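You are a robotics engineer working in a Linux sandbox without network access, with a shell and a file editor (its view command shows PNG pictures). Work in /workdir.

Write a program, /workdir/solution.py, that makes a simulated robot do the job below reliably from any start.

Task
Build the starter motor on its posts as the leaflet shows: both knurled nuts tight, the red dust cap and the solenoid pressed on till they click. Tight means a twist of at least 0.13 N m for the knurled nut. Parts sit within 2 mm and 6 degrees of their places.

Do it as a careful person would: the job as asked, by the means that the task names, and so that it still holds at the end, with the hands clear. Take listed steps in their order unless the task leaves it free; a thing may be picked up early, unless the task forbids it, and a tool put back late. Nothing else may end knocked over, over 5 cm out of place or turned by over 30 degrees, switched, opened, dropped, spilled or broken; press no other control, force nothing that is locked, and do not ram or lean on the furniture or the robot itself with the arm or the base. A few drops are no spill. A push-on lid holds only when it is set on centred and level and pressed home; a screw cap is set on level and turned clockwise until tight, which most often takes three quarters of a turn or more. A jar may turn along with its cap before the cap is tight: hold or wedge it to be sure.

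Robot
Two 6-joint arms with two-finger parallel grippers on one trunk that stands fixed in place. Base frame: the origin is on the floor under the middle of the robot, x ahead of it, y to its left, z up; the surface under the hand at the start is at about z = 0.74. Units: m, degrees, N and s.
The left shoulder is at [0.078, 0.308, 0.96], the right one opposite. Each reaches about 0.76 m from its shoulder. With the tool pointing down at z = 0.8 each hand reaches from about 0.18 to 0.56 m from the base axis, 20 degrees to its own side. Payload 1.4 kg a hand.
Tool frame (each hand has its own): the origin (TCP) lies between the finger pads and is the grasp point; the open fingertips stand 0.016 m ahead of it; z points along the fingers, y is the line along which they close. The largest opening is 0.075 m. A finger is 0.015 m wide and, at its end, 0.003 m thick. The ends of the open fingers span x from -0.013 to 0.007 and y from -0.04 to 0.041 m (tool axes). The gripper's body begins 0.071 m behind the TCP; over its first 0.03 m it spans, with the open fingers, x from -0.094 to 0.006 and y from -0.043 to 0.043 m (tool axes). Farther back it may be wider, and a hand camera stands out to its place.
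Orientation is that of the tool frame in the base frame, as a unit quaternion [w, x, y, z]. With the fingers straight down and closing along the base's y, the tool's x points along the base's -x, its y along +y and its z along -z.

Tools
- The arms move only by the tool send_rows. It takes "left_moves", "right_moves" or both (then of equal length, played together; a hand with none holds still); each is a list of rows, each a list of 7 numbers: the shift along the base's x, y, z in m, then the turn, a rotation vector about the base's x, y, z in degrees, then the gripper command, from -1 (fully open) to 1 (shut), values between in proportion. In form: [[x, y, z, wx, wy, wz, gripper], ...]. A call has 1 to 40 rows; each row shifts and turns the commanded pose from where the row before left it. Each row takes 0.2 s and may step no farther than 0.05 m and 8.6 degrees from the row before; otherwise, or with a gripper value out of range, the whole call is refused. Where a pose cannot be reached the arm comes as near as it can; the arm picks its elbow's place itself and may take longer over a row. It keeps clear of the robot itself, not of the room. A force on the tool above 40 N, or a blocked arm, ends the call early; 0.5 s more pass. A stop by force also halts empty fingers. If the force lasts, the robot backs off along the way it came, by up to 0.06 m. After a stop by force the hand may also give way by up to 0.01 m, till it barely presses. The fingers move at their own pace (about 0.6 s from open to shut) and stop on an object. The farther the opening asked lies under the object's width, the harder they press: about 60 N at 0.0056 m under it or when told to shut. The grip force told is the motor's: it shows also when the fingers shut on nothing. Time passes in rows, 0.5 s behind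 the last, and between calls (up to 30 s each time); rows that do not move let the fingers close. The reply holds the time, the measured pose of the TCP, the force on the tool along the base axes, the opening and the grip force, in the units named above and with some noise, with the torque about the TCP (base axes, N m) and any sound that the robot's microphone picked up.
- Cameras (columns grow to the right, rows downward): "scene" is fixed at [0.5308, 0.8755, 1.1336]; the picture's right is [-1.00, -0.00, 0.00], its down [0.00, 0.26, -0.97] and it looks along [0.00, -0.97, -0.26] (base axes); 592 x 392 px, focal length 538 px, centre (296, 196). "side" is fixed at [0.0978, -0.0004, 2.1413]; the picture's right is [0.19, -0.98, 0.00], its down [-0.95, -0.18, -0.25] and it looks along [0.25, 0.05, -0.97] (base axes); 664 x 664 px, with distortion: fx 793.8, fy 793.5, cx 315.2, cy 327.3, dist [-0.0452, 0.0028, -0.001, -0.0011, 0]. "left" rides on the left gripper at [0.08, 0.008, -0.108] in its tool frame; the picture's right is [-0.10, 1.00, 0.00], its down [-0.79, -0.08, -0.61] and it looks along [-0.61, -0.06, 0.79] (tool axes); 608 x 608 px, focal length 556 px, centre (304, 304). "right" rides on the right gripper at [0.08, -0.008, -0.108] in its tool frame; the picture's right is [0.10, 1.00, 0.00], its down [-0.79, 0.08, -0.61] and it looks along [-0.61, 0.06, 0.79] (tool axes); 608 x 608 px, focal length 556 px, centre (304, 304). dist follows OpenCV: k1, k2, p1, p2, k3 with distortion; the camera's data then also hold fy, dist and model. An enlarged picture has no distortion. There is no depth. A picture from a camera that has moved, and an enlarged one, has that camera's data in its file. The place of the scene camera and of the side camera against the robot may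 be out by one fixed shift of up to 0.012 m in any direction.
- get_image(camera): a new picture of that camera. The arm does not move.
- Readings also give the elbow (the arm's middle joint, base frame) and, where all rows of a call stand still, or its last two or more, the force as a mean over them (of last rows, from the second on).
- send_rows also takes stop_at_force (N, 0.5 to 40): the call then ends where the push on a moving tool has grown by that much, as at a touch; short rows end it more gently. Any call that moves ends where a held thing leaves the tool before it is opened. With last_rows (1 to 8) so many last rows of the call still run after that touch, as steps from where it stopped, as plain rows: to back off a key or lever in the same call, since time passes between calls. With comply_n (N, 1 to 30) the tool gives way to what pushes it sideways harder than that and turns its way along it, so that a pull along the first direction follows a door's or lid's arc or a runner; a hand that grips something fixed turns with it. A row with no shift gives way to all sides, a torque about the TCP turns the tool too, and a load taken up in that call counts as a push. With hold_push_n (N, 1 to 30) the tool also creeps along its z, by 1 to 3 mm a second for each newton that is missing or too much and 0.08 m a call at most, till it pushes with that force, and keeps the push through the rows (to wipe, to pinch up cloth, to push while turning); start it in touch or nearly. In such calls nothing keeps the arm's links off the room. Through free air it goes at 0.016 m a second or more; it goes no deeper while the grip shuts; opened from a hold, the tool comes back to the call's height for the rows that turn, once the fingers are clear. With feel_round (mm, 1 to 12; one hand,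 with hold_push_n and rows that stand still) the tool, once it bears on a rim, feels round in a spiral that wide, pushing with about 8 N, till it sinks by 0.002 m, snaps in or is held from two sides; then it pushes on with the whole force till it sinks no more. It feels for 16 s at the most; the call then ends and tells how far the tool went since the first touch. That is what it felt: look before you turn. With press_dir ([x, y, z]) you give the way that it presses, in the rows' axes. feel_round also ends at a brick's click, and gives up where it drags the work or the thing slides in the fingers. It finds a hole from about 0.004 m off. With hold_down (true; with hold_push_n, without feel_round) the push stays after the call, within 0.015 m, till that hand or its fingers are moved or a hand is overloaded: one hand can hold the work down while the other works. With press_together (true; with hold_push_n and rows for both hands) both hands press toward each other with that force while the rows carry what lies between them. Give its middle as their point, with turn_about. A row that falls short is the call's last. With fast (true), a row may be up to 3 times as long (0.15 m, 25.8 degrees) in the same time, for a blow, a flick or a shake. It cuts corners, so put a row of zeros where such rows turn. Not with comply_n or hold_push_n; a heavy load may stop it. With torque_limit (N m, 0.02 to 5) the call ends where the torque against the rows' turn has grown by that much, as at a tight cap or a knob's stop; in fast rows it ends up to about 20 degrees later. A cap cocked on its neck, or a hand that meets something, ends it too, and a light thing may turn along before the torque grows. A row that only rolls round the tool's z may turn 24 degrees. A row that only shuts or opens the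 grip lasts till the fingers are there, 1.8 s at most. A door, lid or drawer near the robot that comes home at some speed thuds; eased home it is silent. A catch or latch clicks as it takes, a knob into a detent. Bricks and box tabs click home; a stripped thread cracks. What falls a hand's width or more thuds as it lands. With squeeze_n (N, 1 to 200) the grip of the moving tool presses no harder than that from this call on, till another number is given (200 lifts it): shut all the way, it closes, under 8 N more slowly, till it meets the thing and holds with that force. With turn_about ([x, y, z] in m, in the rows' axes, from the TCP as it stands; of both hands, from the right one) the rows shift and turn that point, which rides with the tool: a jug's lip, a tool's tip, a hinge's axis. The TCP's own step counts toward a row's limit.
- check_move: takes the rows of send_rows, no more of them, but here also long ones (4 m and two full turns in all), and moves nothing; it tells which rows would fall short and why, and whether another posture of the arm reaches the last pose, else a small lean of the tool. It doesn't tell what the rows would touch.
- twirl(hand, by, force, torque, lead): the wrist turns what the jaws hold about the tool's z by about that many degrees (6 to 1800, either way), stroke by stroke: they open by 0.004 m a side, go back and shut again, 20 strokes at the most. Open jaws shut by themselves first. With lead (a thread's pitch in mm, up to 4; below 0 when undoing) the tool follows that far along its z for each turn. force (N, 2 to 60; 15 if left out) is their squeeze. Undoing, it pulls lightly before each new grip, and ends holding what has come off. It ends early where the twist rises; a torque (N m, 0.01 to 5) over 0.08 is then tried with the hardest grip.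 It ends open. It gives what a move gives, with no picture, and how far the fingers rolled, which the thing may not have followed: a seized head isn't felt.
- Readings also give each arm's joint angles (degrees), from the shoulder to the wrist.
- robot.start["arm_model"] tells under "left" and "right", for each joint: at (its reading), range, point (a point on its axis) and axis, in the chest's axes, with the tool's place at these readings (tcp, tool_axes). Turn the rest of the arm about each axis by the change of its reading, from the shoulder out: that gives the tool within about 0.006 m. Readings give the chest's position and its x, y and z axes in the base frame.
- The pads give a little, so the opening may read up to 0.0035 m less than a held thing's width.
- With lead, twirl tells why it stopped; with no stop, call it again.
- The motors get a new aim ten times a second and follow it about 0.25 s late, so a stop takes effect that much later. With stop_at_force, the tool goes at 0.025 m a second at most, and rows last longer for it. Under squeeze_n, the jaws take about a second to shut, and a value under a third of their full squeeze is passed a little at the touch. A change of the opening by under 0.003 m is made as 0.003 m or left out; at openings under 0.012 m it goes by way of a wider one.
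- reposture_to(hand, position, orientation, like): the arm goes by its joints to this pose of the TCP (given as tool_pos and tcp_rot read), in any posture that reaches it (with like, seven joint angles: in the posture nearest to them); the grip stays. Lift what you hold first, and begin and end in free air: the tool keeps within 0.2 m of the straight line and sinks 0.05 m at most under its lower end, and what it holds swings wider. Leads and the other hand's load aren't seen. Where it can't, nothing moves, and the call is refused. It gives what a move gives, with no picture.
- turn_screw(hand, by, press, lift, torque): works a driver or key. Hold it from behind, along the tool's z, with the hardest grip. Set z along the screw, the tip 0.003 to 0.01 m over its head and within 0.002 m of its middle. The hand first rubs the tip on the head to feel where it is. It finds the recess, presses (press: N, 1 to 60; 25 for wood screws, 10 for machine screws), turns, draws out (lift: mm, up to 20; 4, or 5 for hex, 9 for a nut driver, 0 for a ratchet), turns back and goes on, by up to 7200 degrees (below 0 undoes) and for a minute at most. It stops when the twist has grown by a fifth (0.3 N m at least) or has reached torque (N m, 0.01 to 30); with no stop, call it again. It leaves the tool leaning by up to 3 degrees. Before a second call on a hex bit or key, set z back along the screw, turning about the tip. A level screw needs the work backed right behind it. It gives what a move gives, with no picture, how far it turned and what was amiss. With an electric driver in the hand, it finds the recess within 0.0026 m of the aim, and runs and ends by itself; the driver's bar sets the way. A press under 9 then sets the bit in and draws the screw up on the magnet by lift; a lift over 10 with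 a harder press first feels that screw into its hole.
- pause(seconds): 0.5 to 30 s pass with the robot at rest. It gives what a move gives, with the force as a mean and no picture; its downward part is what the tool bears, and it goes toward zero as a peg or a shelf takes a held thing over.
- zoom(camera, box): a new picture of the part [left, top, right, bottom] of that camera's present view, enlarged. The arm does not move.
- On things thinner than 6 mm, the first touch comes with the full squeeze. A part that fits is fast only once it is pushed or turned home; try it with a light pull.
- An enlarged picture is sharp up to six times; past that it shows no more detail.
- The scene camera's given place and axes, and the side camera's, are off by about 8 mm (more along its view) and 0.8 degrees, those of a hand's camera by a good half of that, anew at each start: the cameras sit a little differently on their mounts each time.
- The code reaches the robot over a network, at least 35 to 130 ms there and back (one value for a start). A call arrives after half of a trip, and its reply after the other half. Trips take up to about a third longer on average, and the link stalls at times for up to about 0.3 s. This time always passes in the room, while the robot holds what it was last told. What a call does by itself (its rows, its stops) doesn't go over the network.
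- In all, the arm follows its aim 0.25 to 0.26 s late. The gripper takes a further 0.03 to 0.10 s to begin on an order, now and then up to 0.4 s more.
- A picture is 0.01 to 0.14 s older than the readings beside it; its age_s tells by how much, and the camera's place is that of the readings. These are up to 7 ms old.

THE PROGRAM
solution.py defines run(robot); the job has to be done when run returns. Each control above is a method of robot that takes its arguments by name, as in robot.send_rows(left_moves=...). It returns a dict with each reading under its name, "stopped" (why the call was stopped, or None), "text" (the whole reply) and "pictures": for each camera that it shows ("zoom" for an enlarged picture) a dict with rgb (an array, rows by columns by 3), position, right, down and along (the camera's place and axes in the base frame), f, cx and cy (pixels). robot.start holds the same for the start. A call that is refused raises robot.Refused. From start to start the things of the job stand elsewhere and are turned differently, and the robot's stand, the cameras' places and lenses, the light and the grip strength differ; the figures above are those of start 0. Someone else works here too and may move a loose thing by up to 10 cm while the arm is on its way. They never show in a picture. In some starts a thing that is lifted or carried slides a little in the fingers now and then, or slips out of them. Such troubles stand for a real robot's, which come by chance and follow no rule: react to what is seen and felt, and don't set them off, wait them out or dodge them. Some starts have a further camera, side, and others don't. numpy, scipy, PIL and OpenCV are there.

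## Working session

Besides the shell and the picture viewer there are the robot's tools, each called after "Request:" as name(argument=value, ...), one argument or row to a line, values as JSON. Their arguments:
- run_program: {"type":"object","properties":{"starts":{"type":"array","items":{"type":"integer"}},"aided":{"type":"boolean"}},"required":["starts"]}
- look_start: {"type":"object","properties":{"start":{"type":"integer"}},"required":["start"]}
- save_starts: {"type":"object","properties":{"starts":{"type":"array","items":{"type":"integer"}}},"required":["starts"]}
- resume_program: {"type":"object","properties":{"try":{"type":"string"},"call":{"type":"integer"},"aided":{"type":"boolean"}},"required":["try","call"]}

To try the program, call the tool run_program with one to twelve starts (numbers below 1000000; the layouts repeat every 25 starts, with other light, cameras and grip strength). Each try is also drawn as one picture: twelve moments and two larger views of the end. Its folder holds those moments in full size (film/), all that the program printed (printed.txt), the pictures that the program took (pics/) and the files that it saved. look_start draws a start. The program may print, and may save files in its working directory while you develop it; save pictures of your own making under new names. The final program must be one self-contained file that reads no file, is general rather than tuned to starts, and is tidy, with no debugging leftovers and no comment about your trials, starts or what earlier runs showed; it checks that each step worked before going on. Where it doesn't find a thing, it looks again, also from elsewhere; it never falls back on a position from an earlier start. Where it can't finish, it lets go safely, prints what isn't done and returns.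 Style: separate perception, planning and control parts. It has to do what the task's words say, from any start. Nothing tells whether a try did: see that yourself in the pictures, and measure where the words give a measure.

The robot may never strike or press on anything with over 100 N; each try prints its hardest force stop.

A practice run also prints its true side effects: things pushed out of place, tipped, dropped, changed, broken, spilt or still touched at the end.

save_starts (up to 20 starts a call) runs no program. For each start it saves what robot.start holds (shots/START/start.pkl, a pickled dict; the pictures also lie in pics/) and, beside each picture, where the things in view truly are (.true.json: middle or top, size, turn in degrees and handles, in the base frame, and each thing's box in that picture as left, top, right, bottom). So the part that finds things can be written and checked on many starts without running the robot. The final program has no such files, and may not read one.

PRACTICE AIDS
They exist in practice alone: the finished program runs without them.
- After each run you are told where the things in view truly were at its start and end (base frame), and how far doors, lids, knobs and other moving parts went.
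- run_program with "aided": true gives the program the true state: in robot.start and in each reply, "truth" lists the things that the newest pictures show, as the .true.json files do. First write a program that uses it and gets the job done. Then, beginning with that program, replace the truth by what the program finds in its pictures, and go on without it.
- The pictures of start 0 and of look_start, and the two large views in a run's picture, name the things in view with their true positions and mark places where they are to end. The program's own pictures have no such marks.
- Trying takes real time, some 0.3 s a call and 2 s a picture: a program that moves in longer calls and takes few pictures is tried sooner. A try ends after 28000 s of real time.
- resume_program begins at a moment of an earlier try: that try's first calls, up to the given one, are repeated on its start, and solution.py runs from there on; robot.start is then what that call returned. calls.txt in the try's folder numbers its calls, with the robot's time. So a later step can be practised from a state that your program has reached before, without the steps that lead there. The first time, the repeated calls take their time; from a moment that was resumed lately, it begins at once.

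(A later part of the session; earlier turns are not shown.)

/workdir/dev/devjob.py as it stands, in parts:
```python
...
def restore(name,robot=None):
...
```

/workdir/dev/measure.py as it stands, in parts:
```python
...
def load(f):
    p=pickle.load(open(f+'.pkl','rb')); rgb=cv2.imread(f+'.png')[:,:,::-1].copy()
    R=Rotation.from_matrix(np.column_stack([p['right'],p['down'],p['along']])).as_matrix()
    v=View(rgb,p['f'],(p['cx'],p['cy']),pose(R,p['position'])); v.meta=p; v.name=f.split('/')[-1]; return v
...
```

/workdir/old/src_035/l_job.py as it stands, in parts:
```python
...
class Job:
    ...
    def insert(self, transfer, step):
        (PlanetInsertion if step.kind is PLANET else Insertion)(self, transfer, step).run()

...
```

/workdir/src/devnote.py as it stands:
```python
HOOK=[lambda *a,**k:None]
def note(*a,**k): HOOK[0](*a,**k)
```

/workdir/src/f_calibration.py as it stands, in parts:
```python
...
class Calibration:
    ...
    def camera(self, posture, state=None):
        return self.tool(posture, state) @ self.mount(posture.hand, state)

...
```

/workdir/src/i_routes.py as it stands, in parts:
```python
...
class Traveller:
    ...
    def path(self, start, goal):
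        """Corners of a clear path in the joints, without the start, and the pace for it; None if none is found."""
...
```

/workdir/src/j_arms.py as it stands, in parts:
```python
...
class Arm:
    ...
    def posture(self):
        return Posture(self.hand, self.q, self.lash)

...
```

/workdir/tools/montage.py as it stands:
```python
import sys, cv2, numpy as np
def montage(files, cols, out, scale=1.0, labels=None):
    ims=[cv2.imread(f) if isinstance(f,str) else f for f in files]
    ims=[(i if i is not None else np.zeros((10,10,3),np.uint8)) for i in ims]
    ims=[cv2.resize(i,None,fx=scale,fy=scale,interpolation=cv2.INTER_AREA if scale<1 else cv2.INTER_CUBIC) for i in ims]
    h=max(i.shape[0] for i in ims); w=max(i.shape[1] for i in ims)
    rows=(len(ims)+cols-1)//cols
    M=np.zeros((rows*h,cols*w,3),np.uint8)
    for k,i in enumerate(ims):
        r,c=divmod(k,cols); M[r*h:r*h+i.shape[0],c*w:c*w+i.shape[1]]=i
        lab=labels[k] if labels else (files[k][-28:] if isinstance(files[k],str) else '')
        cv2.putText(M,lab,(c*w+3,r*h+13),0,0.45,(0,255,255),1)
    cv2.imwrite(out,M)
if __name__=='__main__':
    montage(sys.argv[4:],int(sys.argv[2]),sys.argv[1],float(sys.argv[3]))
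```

```bash
cd /workdir && cat src/o_insertion.py dev/layouts.py
```

```text
from n_handling import *


class Insertion(Placing):
    """Takes a held part down onto its seat, watched by both hands' cameras. Heights are in mm above the board."""

    def __init__(self, job, transfer):
        super().__init__(job, transfer)
        self.step = self.site.step
        self.gate = self.step.gates[0]
        self.last = self.step.seat[2] + self.give.lift / MM
        self.watchers, self.steady = [self.hand], False

    @property
    def seat(self):
        """The seat, right under the middle of the tight spot that is next."""
        drift = self.world.drift(self.step, self.gate.height + self.gate.lead)
        return shifted(self.world.bench @ seat_pose(self.step), drift * self.gate.on_base)

    def tool_at(self, height):
        return raised(self.tool_for(self.seat), EZ * (height - self.step.seat[2]) * MM)

    def offset(self, lead=0):
        """Where a point on the part's axis is: its miss across, and the height of the foot."""
        point = apply(inv(self.seat) @ self.tool @ self.load.T, EZ * lead * MM) / MM
        return point + EZ * (self.step.seat[2] - lead)

    @property
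    def height(self):
        return self.offset()[2]

    def point(self, height):
        return self.seat[:3, 3] + EZ * (height - self.step.seat[2]) * MM

    def look(self, height):
        """Measures the part against the motor."""
        views, load = self.sight.motor_views(self.watchers, self.point(height)), self.load
        fit = self.sight.measure_load(self.hand, views, self.steady)
        if self.step.base:
            self.sight.measure_built(self.world.built_part(self.step.base), views)
        note("load", views, [(load.kind.shape, fit.seen_at), (self.world.motor_shape(), [self.world.bench] * 2)], fit=fit,
             anchors=np.array([v.anchor_score for v in views]), moved=motion_between(self.tool @ load.T, fit.T, fit.T[:3, 3]))
        if not any(view.anchored for view in views):
            raise Stuck("the motor can't be made out")
        if fit.score > 0.35:
            load.T, load.score, self.steady = inv(self.tool) @ fit.T, fit.score, True

    def check_way(self):
        """Makes sure that the hand still has room on the way down, with the part lying in it as it does."""
        tools = np.array([self.tool_at(height) for height in np.linspace(self.gate.height + 3, self.last, 5)])
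        width = self.load.width
        if self.site.others.clearance(tools, width, width, enough=MM).min() < -1.2 * MM or solve_joints(self.hand, tools)[1].min() < 1.5:
            raise Stuck(f"the {self.load.kind.name} has shifted in the hand")

    def align(self, above, aside):
        """Brings the part to a height over the next tight spot, so placed that the shoulder alone will swing it in."""
        height, lead, play, _ = self.gate
        rig, hand, dropped = self.rig, self.hand, self.last > height + 1
        if self.height > above + 10:
            rig.go_straight(hand, self.tool_at(above + 5), 0.008, rest=2, free=True)
        across = max((0.45 if dropped else 0.55) * play, 0.35)
        tolerances = across, across, min(above - height - 1, 1.6), 2.0, 2.0, 1.5 if self.step.kind.period else 10
        for attempt in range(4 if dropped else 3):
            self.look(height + lead)
            self.check_way()
            sink = jacobian(hand, rig.joints(hand), self.point(height + lead))[:3, 1]
            goal = raised(self.tool_at(above), (sink / sink[2] * [1, 1, 0] * (above - height) * (not dropped) + aside) * MM)
            point = apply(self.load.T, EZ * lead * MM)
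            note("miss", miss=rig.miss(hand, goal, point, tolerances) * in_metres(tolerances), foot=self.offset(lead))
            if rig.is_within(hand, goal, point, np.multiply(tolerances, 1.25 + 0.15 * attempt)):
                break
            rig.settle(hand, goal, point, tolerances, 7 if dropped else 5)

    def swing_down(self, depth, strain=0.7):
        """Lowers the part with the shoulder alone, until it is at a depth or bears on something."""
        rig, arm = self.rig, self.arm
        for _ in range(5):
            sink = jacobian(self.hand, rig.joints(self.hand), self.point(self.height))[2, 1]
            if self.height < depth + 1 or (arm.way[1] > 0 and arm.strain[1] > strain):
                break
            rig.step_joints(self.hand, SHOULDER_JOINT * min(self.height - depth, 6) * MM / -sink, rest=1)
            note("swing", foot=self.offset(), strain=arm.strain)
        return self.height < depth + 1.4

    def wiggle(self, push, radius):
        """Bears down lightly and circles about the seat's axis."""
        self.arm.push, centre = push, self.tool_at(self.height)
        circle = [raised(centre, heading(a) * radius * MM * min(a / 270, 1, (900 - a) / 180)) for a in range(45, 901, 45)]
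        self.rig.follow(self.hand, circle, rest=1)
        self.arm.push = 0.0
        note("wiggle", foot=self.offset(), strain=self.arm.strain)

    def enter(self, gate, depth):
        """Takes the part through a tight spot, feeling round for it where it does not go in at once."""
        self.gate = gate
        above = max(np.clip(self.height, gate.height + 2, gate.height + 3), self.last)
        for attempt, aside in enumerate((0 * EX, 0 * EX, EY, -EY, -EX, EX)):
            self.align(above, aside * gate.play)
            if self.last > gate.height + 1 or self.goes_in(depth, attempt):
                return
            self.rig.go_straight(self.hand, self.tool_at(above + 1), 0.004, rest=1)
            self.steady = False
        raise Stuck(f"the {self.load.kind.name} does not go in")

    def goes_in(self, depth, attempt):
        if not self.swing_down(depth):
            self.wiggle(min(1.5 + attempt, 4), min(2 + 0.7 * attempt, 4))
        return self.height < depth + 1.4

    def lower(self):
        """Lets the part down where it is guided."""
        if self.last >= self.step.gates[-1].height - 2.5:
            return
        enough = self.last + (2.5 if self.give.lift else 1.0)
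        if self.height > enough + 3:
            self.rig.go_straight(self.hand, self.tool_at(self.last), 0.005, rest=1)
            note("down", foot=self.offset(), strain=self.arm.strain)
        for push in (1.5, 3):
            if self.height > enough and not self.swing_down(enough - 1.5):
                self.wiggle(push, 1.5)
        if self.height > max(self.last, self.step.seat[2] + self.step.slide) + 3.5:
            raise Stuck(f"the {self.load.kind.name} does not go down")

    def approach(self):
        hand, kind, first = self.hand, self.step.kind, self.gate.height
        hover, lowest = self.tool_at(first + 12), self.tool_at(self.last)
        sweep = np.array([raised(hover, self.give.carry), hover, lowest, raised(lowest, self.give.way)])
        self.mover.go_to(hand, sweep[0])
        self.mover.make_room(hand, sweep[:2])
        self.arm.exit = [tool[:3, 3] for tool in sweep[1::-1]]
        self.rig.go_straight(hand, hover, 0.012, rest=2, free=True)
        points = [heading(a) * kind.shape.girth + EZ * z for a in range(0, 360, 45) for z in (0.003, kind.height / 2)]
        self.watchers = self.mover.watch(hand, self.point(first + 3) + np.array(points), self.tool_at(first + 3), sweep)

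    def run(self):
        """Returns views of the seat after the hand has left it."""
        step = self.step
        self.approach()
        for gate, floor in zip(step.gates, [gate.height + 2 for gate in step.gates[1:]] + [self.last]):
            if self.height > gate.height - 1 and self.last < gate.height + 4:
                self.enter(gate, max(gate.height - 3.5, floor, self.last))
        self.lower()
        self.release(self.give.opening, self.give.way)
        return self.sight.motor_views(self.watchers, self.point(step.seat[2] + step.kind.height / MM))


class PlanetInsertion(Insertion):
    """A planet is taken down until it has caught its pin, or as far as the ring's rim lets the fingers go."""

    def __init__(self, job, transfer):
        super().__init__(job, transfer)
        self.rim, self.pin = (gate.height for gate in self.step.gates)
        self.last = self.pin - 2

    def check_way(self):
        if self.fingertips() < 0 or gap(self.tool_at(self.last), raised(self.planned, EZ * (self.last - self.step.seat[2]) * MM))[1] > 14:
            raise Stuck("the planet gear has shifted in the hand")

    def fingertips(self):
        return apply(inv(self.load.T), gripper_points(np.array([self.arm.width]))[0])[:, 2].min() / MM

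    def goes_in(self, depth, attempt):
        if self.swing_down(depth, strain=0.45):
            return True
        note("tips", tips=self.fingertips())
        if self.gate.height > self.pin or self.rim - self.fingertips() < self.pin - 1.2:
            return False
        self.look(self.pin)
        return math.hypot(*self.offset()[:2]) < 0.55 + 0.1 * attempt


class PressFit(Insertion):
    """A part that is pressed on till it clicks."""

    def goes_in(self, depth, attempt):
        if not self.swing_down(depth):
            self.wiggle(2 + attempt / 2, 2)
        return self.height < max(self.gate.height - 1.5, depth + 1.4)

    def lower(self):
        rig, hand, arm, seat = self.rig, self.hand, self.arm, self.step.seat[2]
        rig.heard = ""
        if self.height > seat + 10:
            rig.go_straight(hand, self.tool_at(seat + 6), 0.005, rest=1)
            note("down", foot=self.offset(), strain=arm.strain)
        self.swing_down(seat)
        if self.height > seat + 5:
            self.wiggle(3, 1.5)
        for push in range(3, 37, 3):
            before = self.offset()
            if "snap" in rig.heard:
                break
            if push == 18:
                rig.play({hand: [arm.aim]}, squeeze_n=max(self.load.kind.squeeze, 40))
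            arm.push = push
            rig.play({hand: [arm.aim]}, pace=0.2, rest=1)
            note("press", push=push, foot=self.offset(), strain=arm.strain, F=rig.reply[hand + "_wrist_force"], heard=rig.heard)
            if np.linalg.norm(self.offset() - before) > 9 or math.hypot(*self.offset()[:2]) > 4 + 0.15 * push:
                break
        arm.push = 0.0
        rig.play({hand: [arm.aim]}, pace=0.3, rest=1)
        if "snap" not in rig.heard:
            self.look(seat + 5)
            if self.height > seat + 0.7:
                raise Stuck(f"the {self.load.kind.name} has not clicked")


class NutInsertion(Insertion):
    """A nut is set on the end of its stud, where the thread begins."""

    THREAD = 164.5

    def goes_in(self, depth, attempt):
        if not self.swing_down(self.THREAD):
            self.wiggle(min(1.5 + attempt, 4), min(1.5 + 0.7 * attempt, 4))
        return self.height < self.THREAD + 2

    def lower(self):
        pass


INSERTIONS = {PLANET: PlanetInsertion, CAP: PressFit, SOLENOID: PressFit, NUT: NutInsertion}


class Tightening(Skill):
    """Turns a nut down its stud, in strokes about the stud's axis. Heights are in mm above the nut's seat."""

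    PITCH, CLEAR, TIGHT = 1.0, 0.15, 0.18

    def __init__(self, job, step, nut):
        self.seat, self.nut = job.world.seat(step), nut
        self.axis = np.r_[self.seat[:2, 3], job.world.board_top]
        plan = best_stroke(job.world, self.axis, nut)
        if plan is None:
            raise Stuck("there is no way to turn the nut")
        hand, self.stroke, self.entry = plan
        super().__init__(job, hand)
        self.watchers, self.height, self.at = [hand], 0.0, self.entry

    def tools(self, rows, lift=0.0):
        return raised(self.stroke[rows], np.multiply.outer(self.height + lift, EZ * MM))

    def look(self):
        views = self.sight.motor_views(self.watchers, apply(self.world.bench, self.nut.middle), without=self.nut)
        fit = self.sight.measure_nut(self.nut, views)
        note("nut", views, [(NUT.shape, fit.seen_at)], fit=fit, moved=motion_between(self.seat, fit.T, self.seat[:3, 3]), anchors=np.array([v.anchor_score for v in views]))
        if fit.score > 0.5 and any(view.anchored for view in views):
            self.height = (fit.T[2, 3] - self.seat[2, 3]) / MM
            self.nut.T = inv(self.world.bench) @ shifted(self.seat, EZ * self.height * MM)

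    def swing(self, to, lift=0.0, **options):
        """Turns the hand to a pose of the stroke, rising on the way by lift."""
        if to != self.at:
            rows = [*range(self.at, to, 4 if to > self.at else -4)[1:], to]
            self.rig.follow(self.hand, self.tools(rows, lift * (np.array(rows) != to)), pace=3.0, fast=True, rest=1, **options)
            self.at = to

    def take_hold(self, squeeze):
        self.swing(0, lift=3, free=True)
        self.rig.settle(self.hand, self.tools(0), EZ * 12 * MM, (2.2, 2.2, 1.3, 3, 3, 5), 4)
        self.rig.shut(self.hand, squeeze)
        if abs(self.arm.width - 16.6 * MM) > 2 * MM:
            raise Stuck("the grip has missed the nut")

    def turn(self, rows):
        """Turns the nut on by some poses of the stroke. Tells the twist there, beyond that of a nut that runs free."""
        to = min(self.at + rows, len(self.stroke) - 1)
        self.height -= (to - self.at) * STROKE_STEP / 360 * self.PITCH
        self.swing(to)
        twist = self.rig.reply[self.hand + "_torque"][2]
        note("turn", at=to, h=round(self.height, 2), w=self.arm.width, T=twist, s6=round(self.arm.strain[5], 2), heard=self.rig.heard)
        return twist - np.median(self.arm.free_twists or [0.04])

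    def let_go(self, look):
        self.rig.let_go(self.hand, NUT_OPENING)
        if look:
            self.swing(0, lift=3, free=True)
            self.look()

    def approach(self):
        above = raised(self.stroke[self.entry], EZ * NUT_HEADROOM)
        sweep = np.r_[self.stroke[::6], self.stroke[-1:], above[None]]
        self.mover.make_room(self.hand, sweep)
        self.mover.go_to(self.hand, above, NUT_OPENING)
        points = self.seat[:3, 3] + np.array([heading(a) * 10 + EZ * z for a in range(0, 360, 45) for z in (2, 11)]) * MM
        self.watchers = self.mover.watch(self.hand, points, self.stroke[0], sweep)
        self.look()
        self.rig.settle(self.hand, above, EZ * 12 * MM, (2.5, 2.5, 5, 3, 3, 5), 3)
        self.arm.exit = [above[:3, 3]]
        self.rig.go_straight(self.hand, self.tools(self.entry), 0.012, rest=2, free=True)

    def run_down(self):
        """Spins the nut in whole strokes with a light grip, until it is just clear of its seat."""
        seen = self.height
        for stroke in range(48):
            rows = int((self.height - self.CLEAR) / self.PITCH * 360 / STROKE_STEP)
            if rows < 12:
                return
            self.take_hold(10 + 5 * (stroke // 16))
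            self.turn(rows)
            self.arm.free_twists.append(self.rig.reply[self.hand + "_torque"][2])
            look = stroke % 4 == 3 or rows <= self.at
            self.let_go(look)
            if stroke % 12 == 11:
                if self.height > seen - 0.5:
                    break
                seen = self.height
        raise Stuck("the nut does not run down its stud")

    def pull_tight(self):
        """Turns the nut in short steps until the twist has risen, and then on until the jaws have slipped round it."""
        for stroke in range(8):
            self.take_hold(32 + 7 * (stroke // 3))
            twists = []
            while self.at < len(self.stroke) - 1 and max(twists[:-3], default=0) < self.TIGHT:
                twists.append(self.turn(3))
            self.let_go(look=True)
            if max(twists[:-2], default=0) >= self.TIGHT and self.height < 0.8:
                return
        raise Stuck("the nut does not get tight")

    def run(self, tight):
        self.approach()
        self.run_down()
        if tight:
            self.pull_tight()
        self.swing(self.entry, lift=3, free=True)
        self.rig.go_straight(self.hand, raised(self.stroke[self.entry], EZ * NUT_HEADROOM), 0.012)
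        self.arm.exit = []
import sys,json,glob,pickle,time
sys.path.insert(0,'/workdir/src'); sys.path.insert(0,'/workdir/scratch'); sys.path.insert(0,'/workdir/dev')
from h_grasps import *
np.set_printoptions(precision=3,suppress=True,linewidth=170)
BYNAME={k.name:k for k in KINDS}; BYNAME['starter armature']=ARMATURE
def truth(s):
    T={}
    for f in sorted(glob.glob(f'/workdir/shots/{s}/pics/*.true.json')):
        for t in json.load(open(f))['things']: T[(t['name'],tuple(t['centre']))]=t
    return list(T.values())
def rough_world(s,rng):
    import t_house
    try: H=pickle.load(open(f'/workdir/scratch/house_{s}.pkl','rb'))
    except OSError:
        st=pickle.load(open(f'/workdir/shots/{s}/start.pkl','rb')); v=t_house.mkview(st['pictures']['scene']); c,q=t_house.board_middle(v); f,C=t_house.find(v,c); H=(f.T,c); pickle.dump(H,open(f'/workdir/scratch/house_{s}.pkl','wb'))
    w=World(pose(p=[*H[0][:2,3],0.752])); w.board=H[1][:2]
    for t in truth(s):
        k=BYNAME.get(t['name'])
        if k is None: continue
        R=turn(heading(rng.uniform(0,360)),t['tilt'])@turn(EZ,t['yaw']); th=Thing(k,pose(R,np.array(t['centre'])-R@k.shape.middle))
        if t['tilt']==0 or t['tilt']>70:
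            z=t['foot_top_z'][0]
        w.loose.append(th)
    return w
```

```bash
cd /workdir && cat > scratch/sv0.py <<'E'
import sys; sys.path.insert(0,'/workdir/dev')
import os; os.chdir('/workdir/scratch')
from devjob import *
s=int(sys.argv[1]); job=restore(f'/workdir/runs/036_start{s}/survey.pkl'); V=job.saved['views']
ims=[cv2.resize(v.rgb[:,:,::-1],(456,456),interpolation=cv2.INTER_AREA) for v in V[6:]]
cv2.imwrite('/workdir/scratch/m.jpg',np.vstack([np.hstack(ims[i:i+4]) for i in (0,4,8)]),[1,88])
for v in V: print(v.posture.hand,v.eye,v.camera[:3,2])
E
python3 scratch/sv0.py 1; python3 -c "
import json,glob
T={}
for f in sorted(glob.glob('/workdir/shots/1/pics/*.true.json')):
    d=json.load(open(f)); print(f,d.keys(),len(d['things']))
    for t in d['things']: T[(t['name'],tuple(t['centre']))]=t
for t in T.values(): print({k:v for k,v in t.items() if k!='box'})
"
```

```text
left [0.23 0.03 1.06] [ 0.78 -0.15 -0.61]
left [0.38 0.09 1.1 ] [ 0.03 -0.46 -0.89]
left [0.23 0.11 1.01] [ 0.7  -0.52 -0.48]
right [ 0.24 -0.06  1.05] [ 0.78  0.16 -0.61]
right [ 0.37 -0.1   1.1 ] [ 0.03  0.46 -0.89]
right [ 0.22 -0.13  1.01] [ 0.7   0.52 -0.48]
right [ 0.16 -0.24  1.08] [ 0.24  0.62 -0.75]
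right [ 0.31 -0.23  1.08] [ 0.33  0.55 -0.77]
right [ 0.51 -0.21  1.08] [ 0.27  0.54 -0.8 ]
right [ 0.45 -0.32  1.07] [ 0.48  0.33 -0.81]
right [ 0.28 -0.38  1.08] [ 0.52  0.41 -0.75]
right [ 0.17 -0.45  1.08] [ 0.31  0.6  -0.74]
left [0.13 0.24 1.08] [ 0.55 -0.3  -0.78]
left [0.27 0.17 1.08] [ 0.65 -0.05 -0.75]
left [0.46 0.15 1.08] [ 0.58  0.06 -0.82]
left [0.47 0.21 1.08] [ 0.43  0.44 -0.79]
left [0.31 0.18 1.08] [ 0.44  0.51 -0.74]
left [0.13 0.18 1.08] [ 0.5   0.46 -0.73]
/workdir/shots/1/pics/000_left.true.json dict_keys(['time_s', 'things']) 16
/workdir/shots/1/pics/000_right.true.json dict_keys(['time_s', 'things']) 16
/workdir/shots/1/pics/000_scene.true.json dict_keys(['time_s', 'things']) 16
/workdir/shots/1/pics/000_side.true.json dict_keys(['time_s', 'things']) 16
{'name': 'pinion drive', 'centre': [0.481, -0.22, 0.773], 'size': [0.036, 0.036, 0.042], 'yaw': 127.0, 'tilt': 0, 'foot_top_z': [0.752, 0.794]}
{'name': 'shift fork', 'centre': [0.557, 0.219, 0.76], 'size': [0.063, 0.03, 0.016], 'yaw': 133.0, 'tilt': 0, 'foot_top_z': [0.752, 0.768]}
{'name': 'ring gear', 'centre': [0.329, 0.314, 0.75], 'size': [0.052, 0.052, 0.02], 'yaw': -25.0, 'tilt': 0, 'foot_top_z': [0.74, 0.76]}
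{'name': 'planet carrier', 'centre': [0.453, -0.318, 0.753], 'size': [0.037, 0.037, 0.067], 'yaw': -165.0, 'tilt': 76, 'foot_top_z': [0.719, 0.787]}
{'name': 'planet gear', 'centre': [0.558, -0.277, 0.756], 'size': [0.016, 0.016, 0.008], 'yaw': -31.0, 'tilt': 0, 'foot_top_z': [0.752, 0.76]}
{'name': 'planet gear', 'centre': [0.614, -0.178, 0.747], 'size': [0.016, 0.016, 0.008], 'yaw': -90.0, 'tilt': 90, 'foot_top_z': [0.737, 0.758]}
{'name': 'planet gear', 'centre': [0.544, -0.238, 0.756], 'size': [0.016, 0.016, 0.008], 'yaw': 28.0, 'tilt': 0, 'foot_top_z': [0.752, 0.76]}
{'name': 'gear cover plate', 'centre': [0.511, 0.336, 0.746], 'size': [0.052, 0.052, 0.013], 'yaw': -177.0, 'tilt': 0, 'foot_top_z': [0.74, 0.753]}
{'name': 'starter armature', 'centre': [0.626, -0.011, 0.791], 'size': [0.042, 0.042, 0.102], 'yaw': -21.0, 'tilt': 0, 'foot_top_z': [0.74, 0.842]}
{'name': 'field frame', 'centre': [0.631, 0.083, 0.786], 'size': [0.06, 0.06, 0.08], 'yaw': 178.0, 'tilt': 14, 'foot_top_z': [0.74, 0.832]}
{'name': 'brush plate', 'centre': [0.415, 0.101, 0.759], 'size': [0.06, 0.06, 0.014], 'yaw': -88.0, 'tilt': 0, 'foot_top_z': [0.752, 0.766]}
{'name': 'end bracket', 'centre': [0.389, 0.22, 0.764], 'size': [0.06, 0.092, 0.024], 'yaw': 89.0, 'tilt': 0, 'foot_top_z': [0.752, 0.776]}
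{'name': 'solenoid plunger', 'centre': [0.274, -0.272, 0.762], 'size': [0.022, 0.022, 0.045], 'yaw': 109.0, 'tilt': 0, 'foot_top_z': [0.74, 0.785]}
{'name': 'return spring', 'centre': [0.517, -0.174, 0.763], 'size': [0.013, 0.013, 0.022], 'yaw': 177.0, 'tilt': 0, 'foot_top_z': [0.752, 0.774]}
{'name': 'knurled nut', 'centre': [0.638, -0.268, 0.746], 'size': [0.018, 0.018, 0.012], 'yaw': 7.0, 'tilt': 0, 'foot_top_z': [0.74, 0.752]}
{'name': 'knurled nut', 'centre': [0.309, 0.032, 0.758], 'size': [0.018, 0.018, 0.012], 'yaw': 48.0, 'tilt': 0, 'foot_top_z': [0.752, 0.764]}
```

View /workdir/scratch/m.jpg

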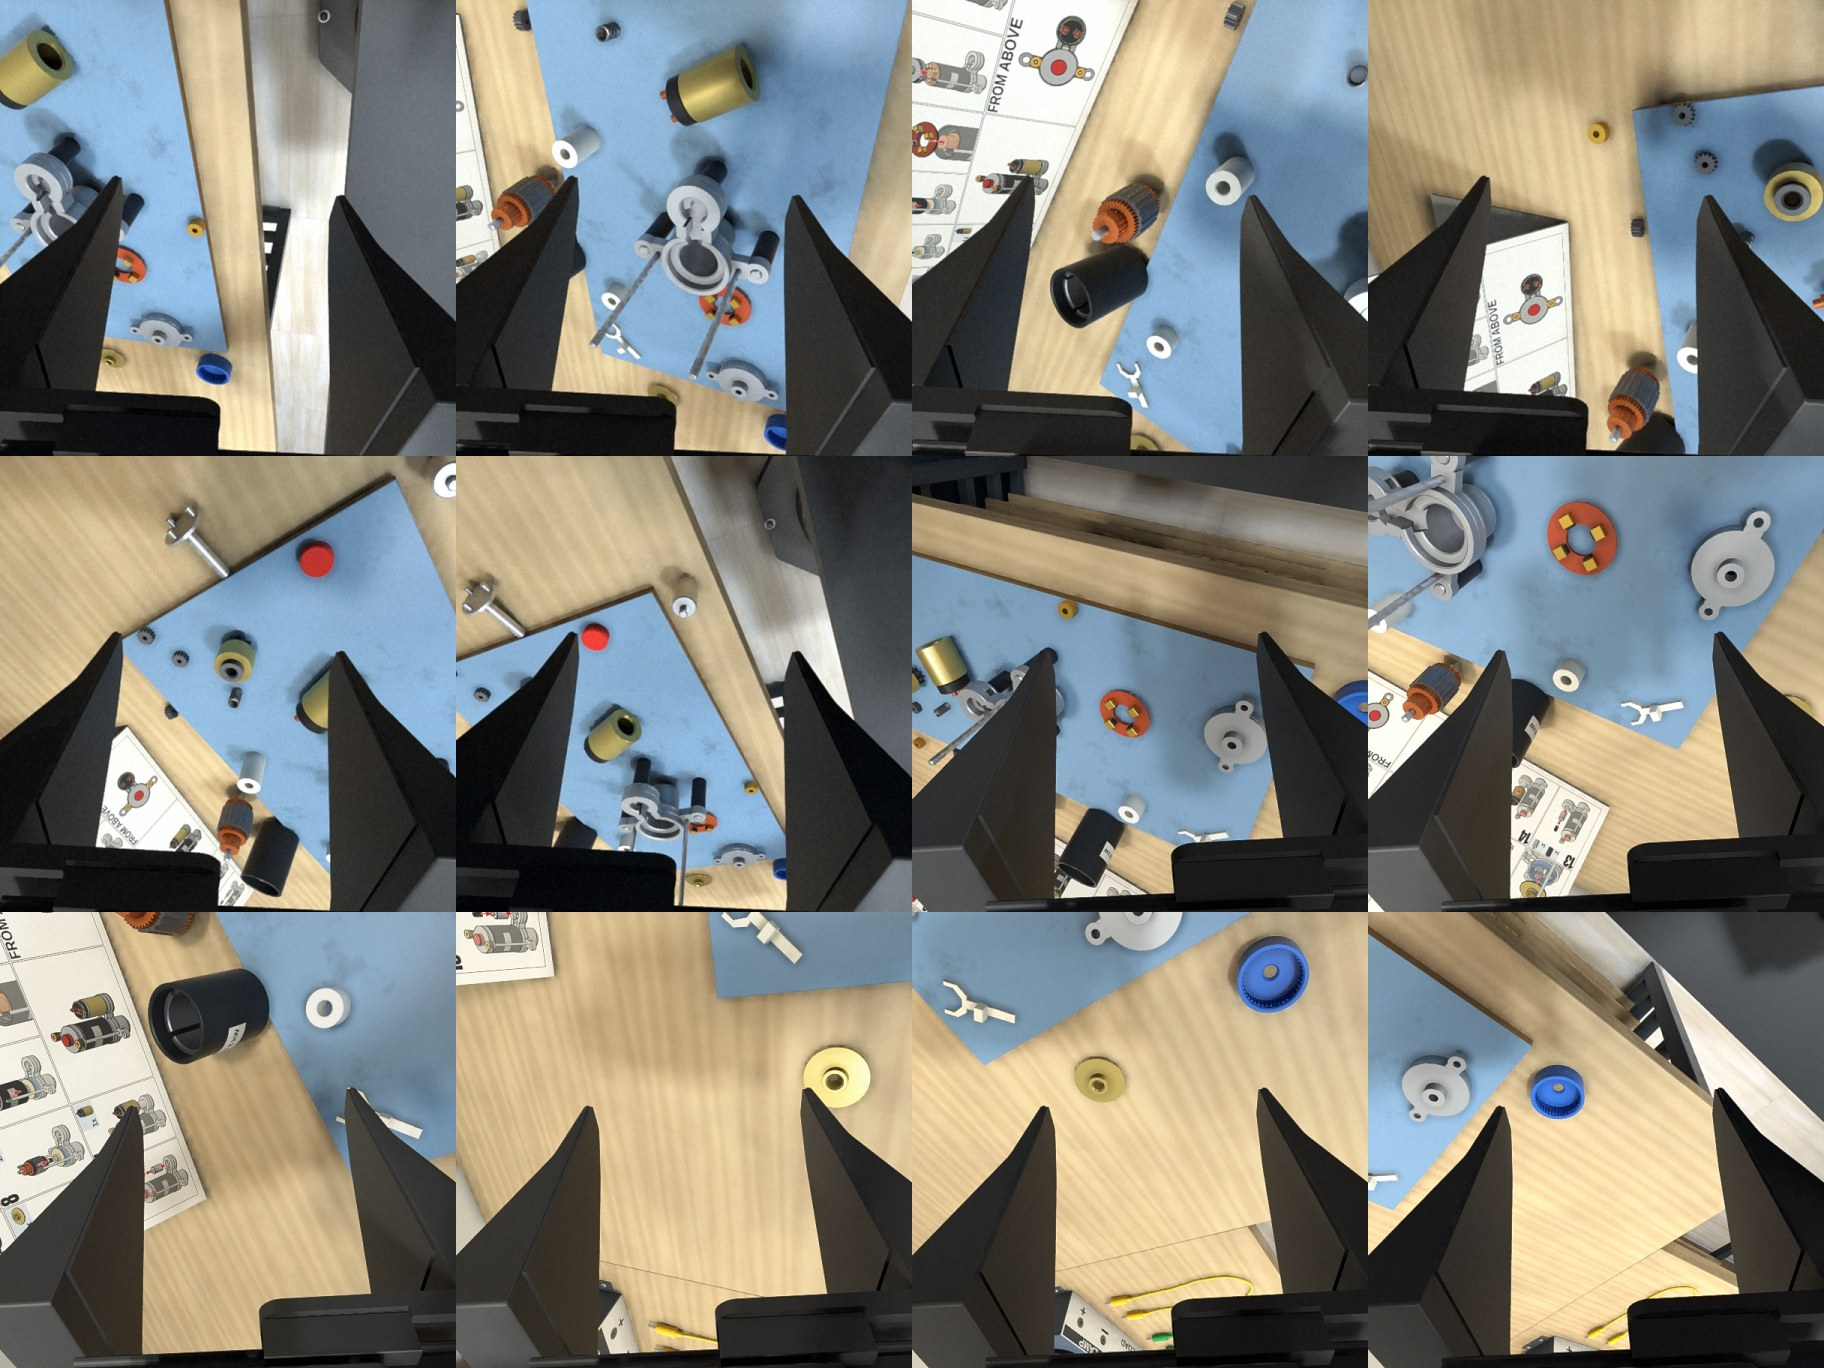

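```bash
cd /workdir && cat > scratch/sv1.py <<'E'
import sys; sys.path.insert(0,'/workdir/dev')
import os; os.chdir('/workdir/scratch')
from devjob import *
ims=[]
for s in (0,2,3,4,5,6,7,9,10,14,15,1):
    job=restore(f'/workdir/runs/036_start{s}/survey.pkl'); V=job.saved['views']
    im=cv2.resize(V[10].rgb[:,:,::-1],(456,456),interpolation=cv2.INTER_AREA); cv2.putText(im,str(s),(5,440),0,1,(0,255,0),2); ims.append(im)
cv2.imwrite('/workdir/scratch/m.jpg',np.vstack([np.hstack(ims[i:i+4]) for i in (0,4,8)]),[1,88])
E
python3 scratch/sv1.py
```

```text
(no output)
```

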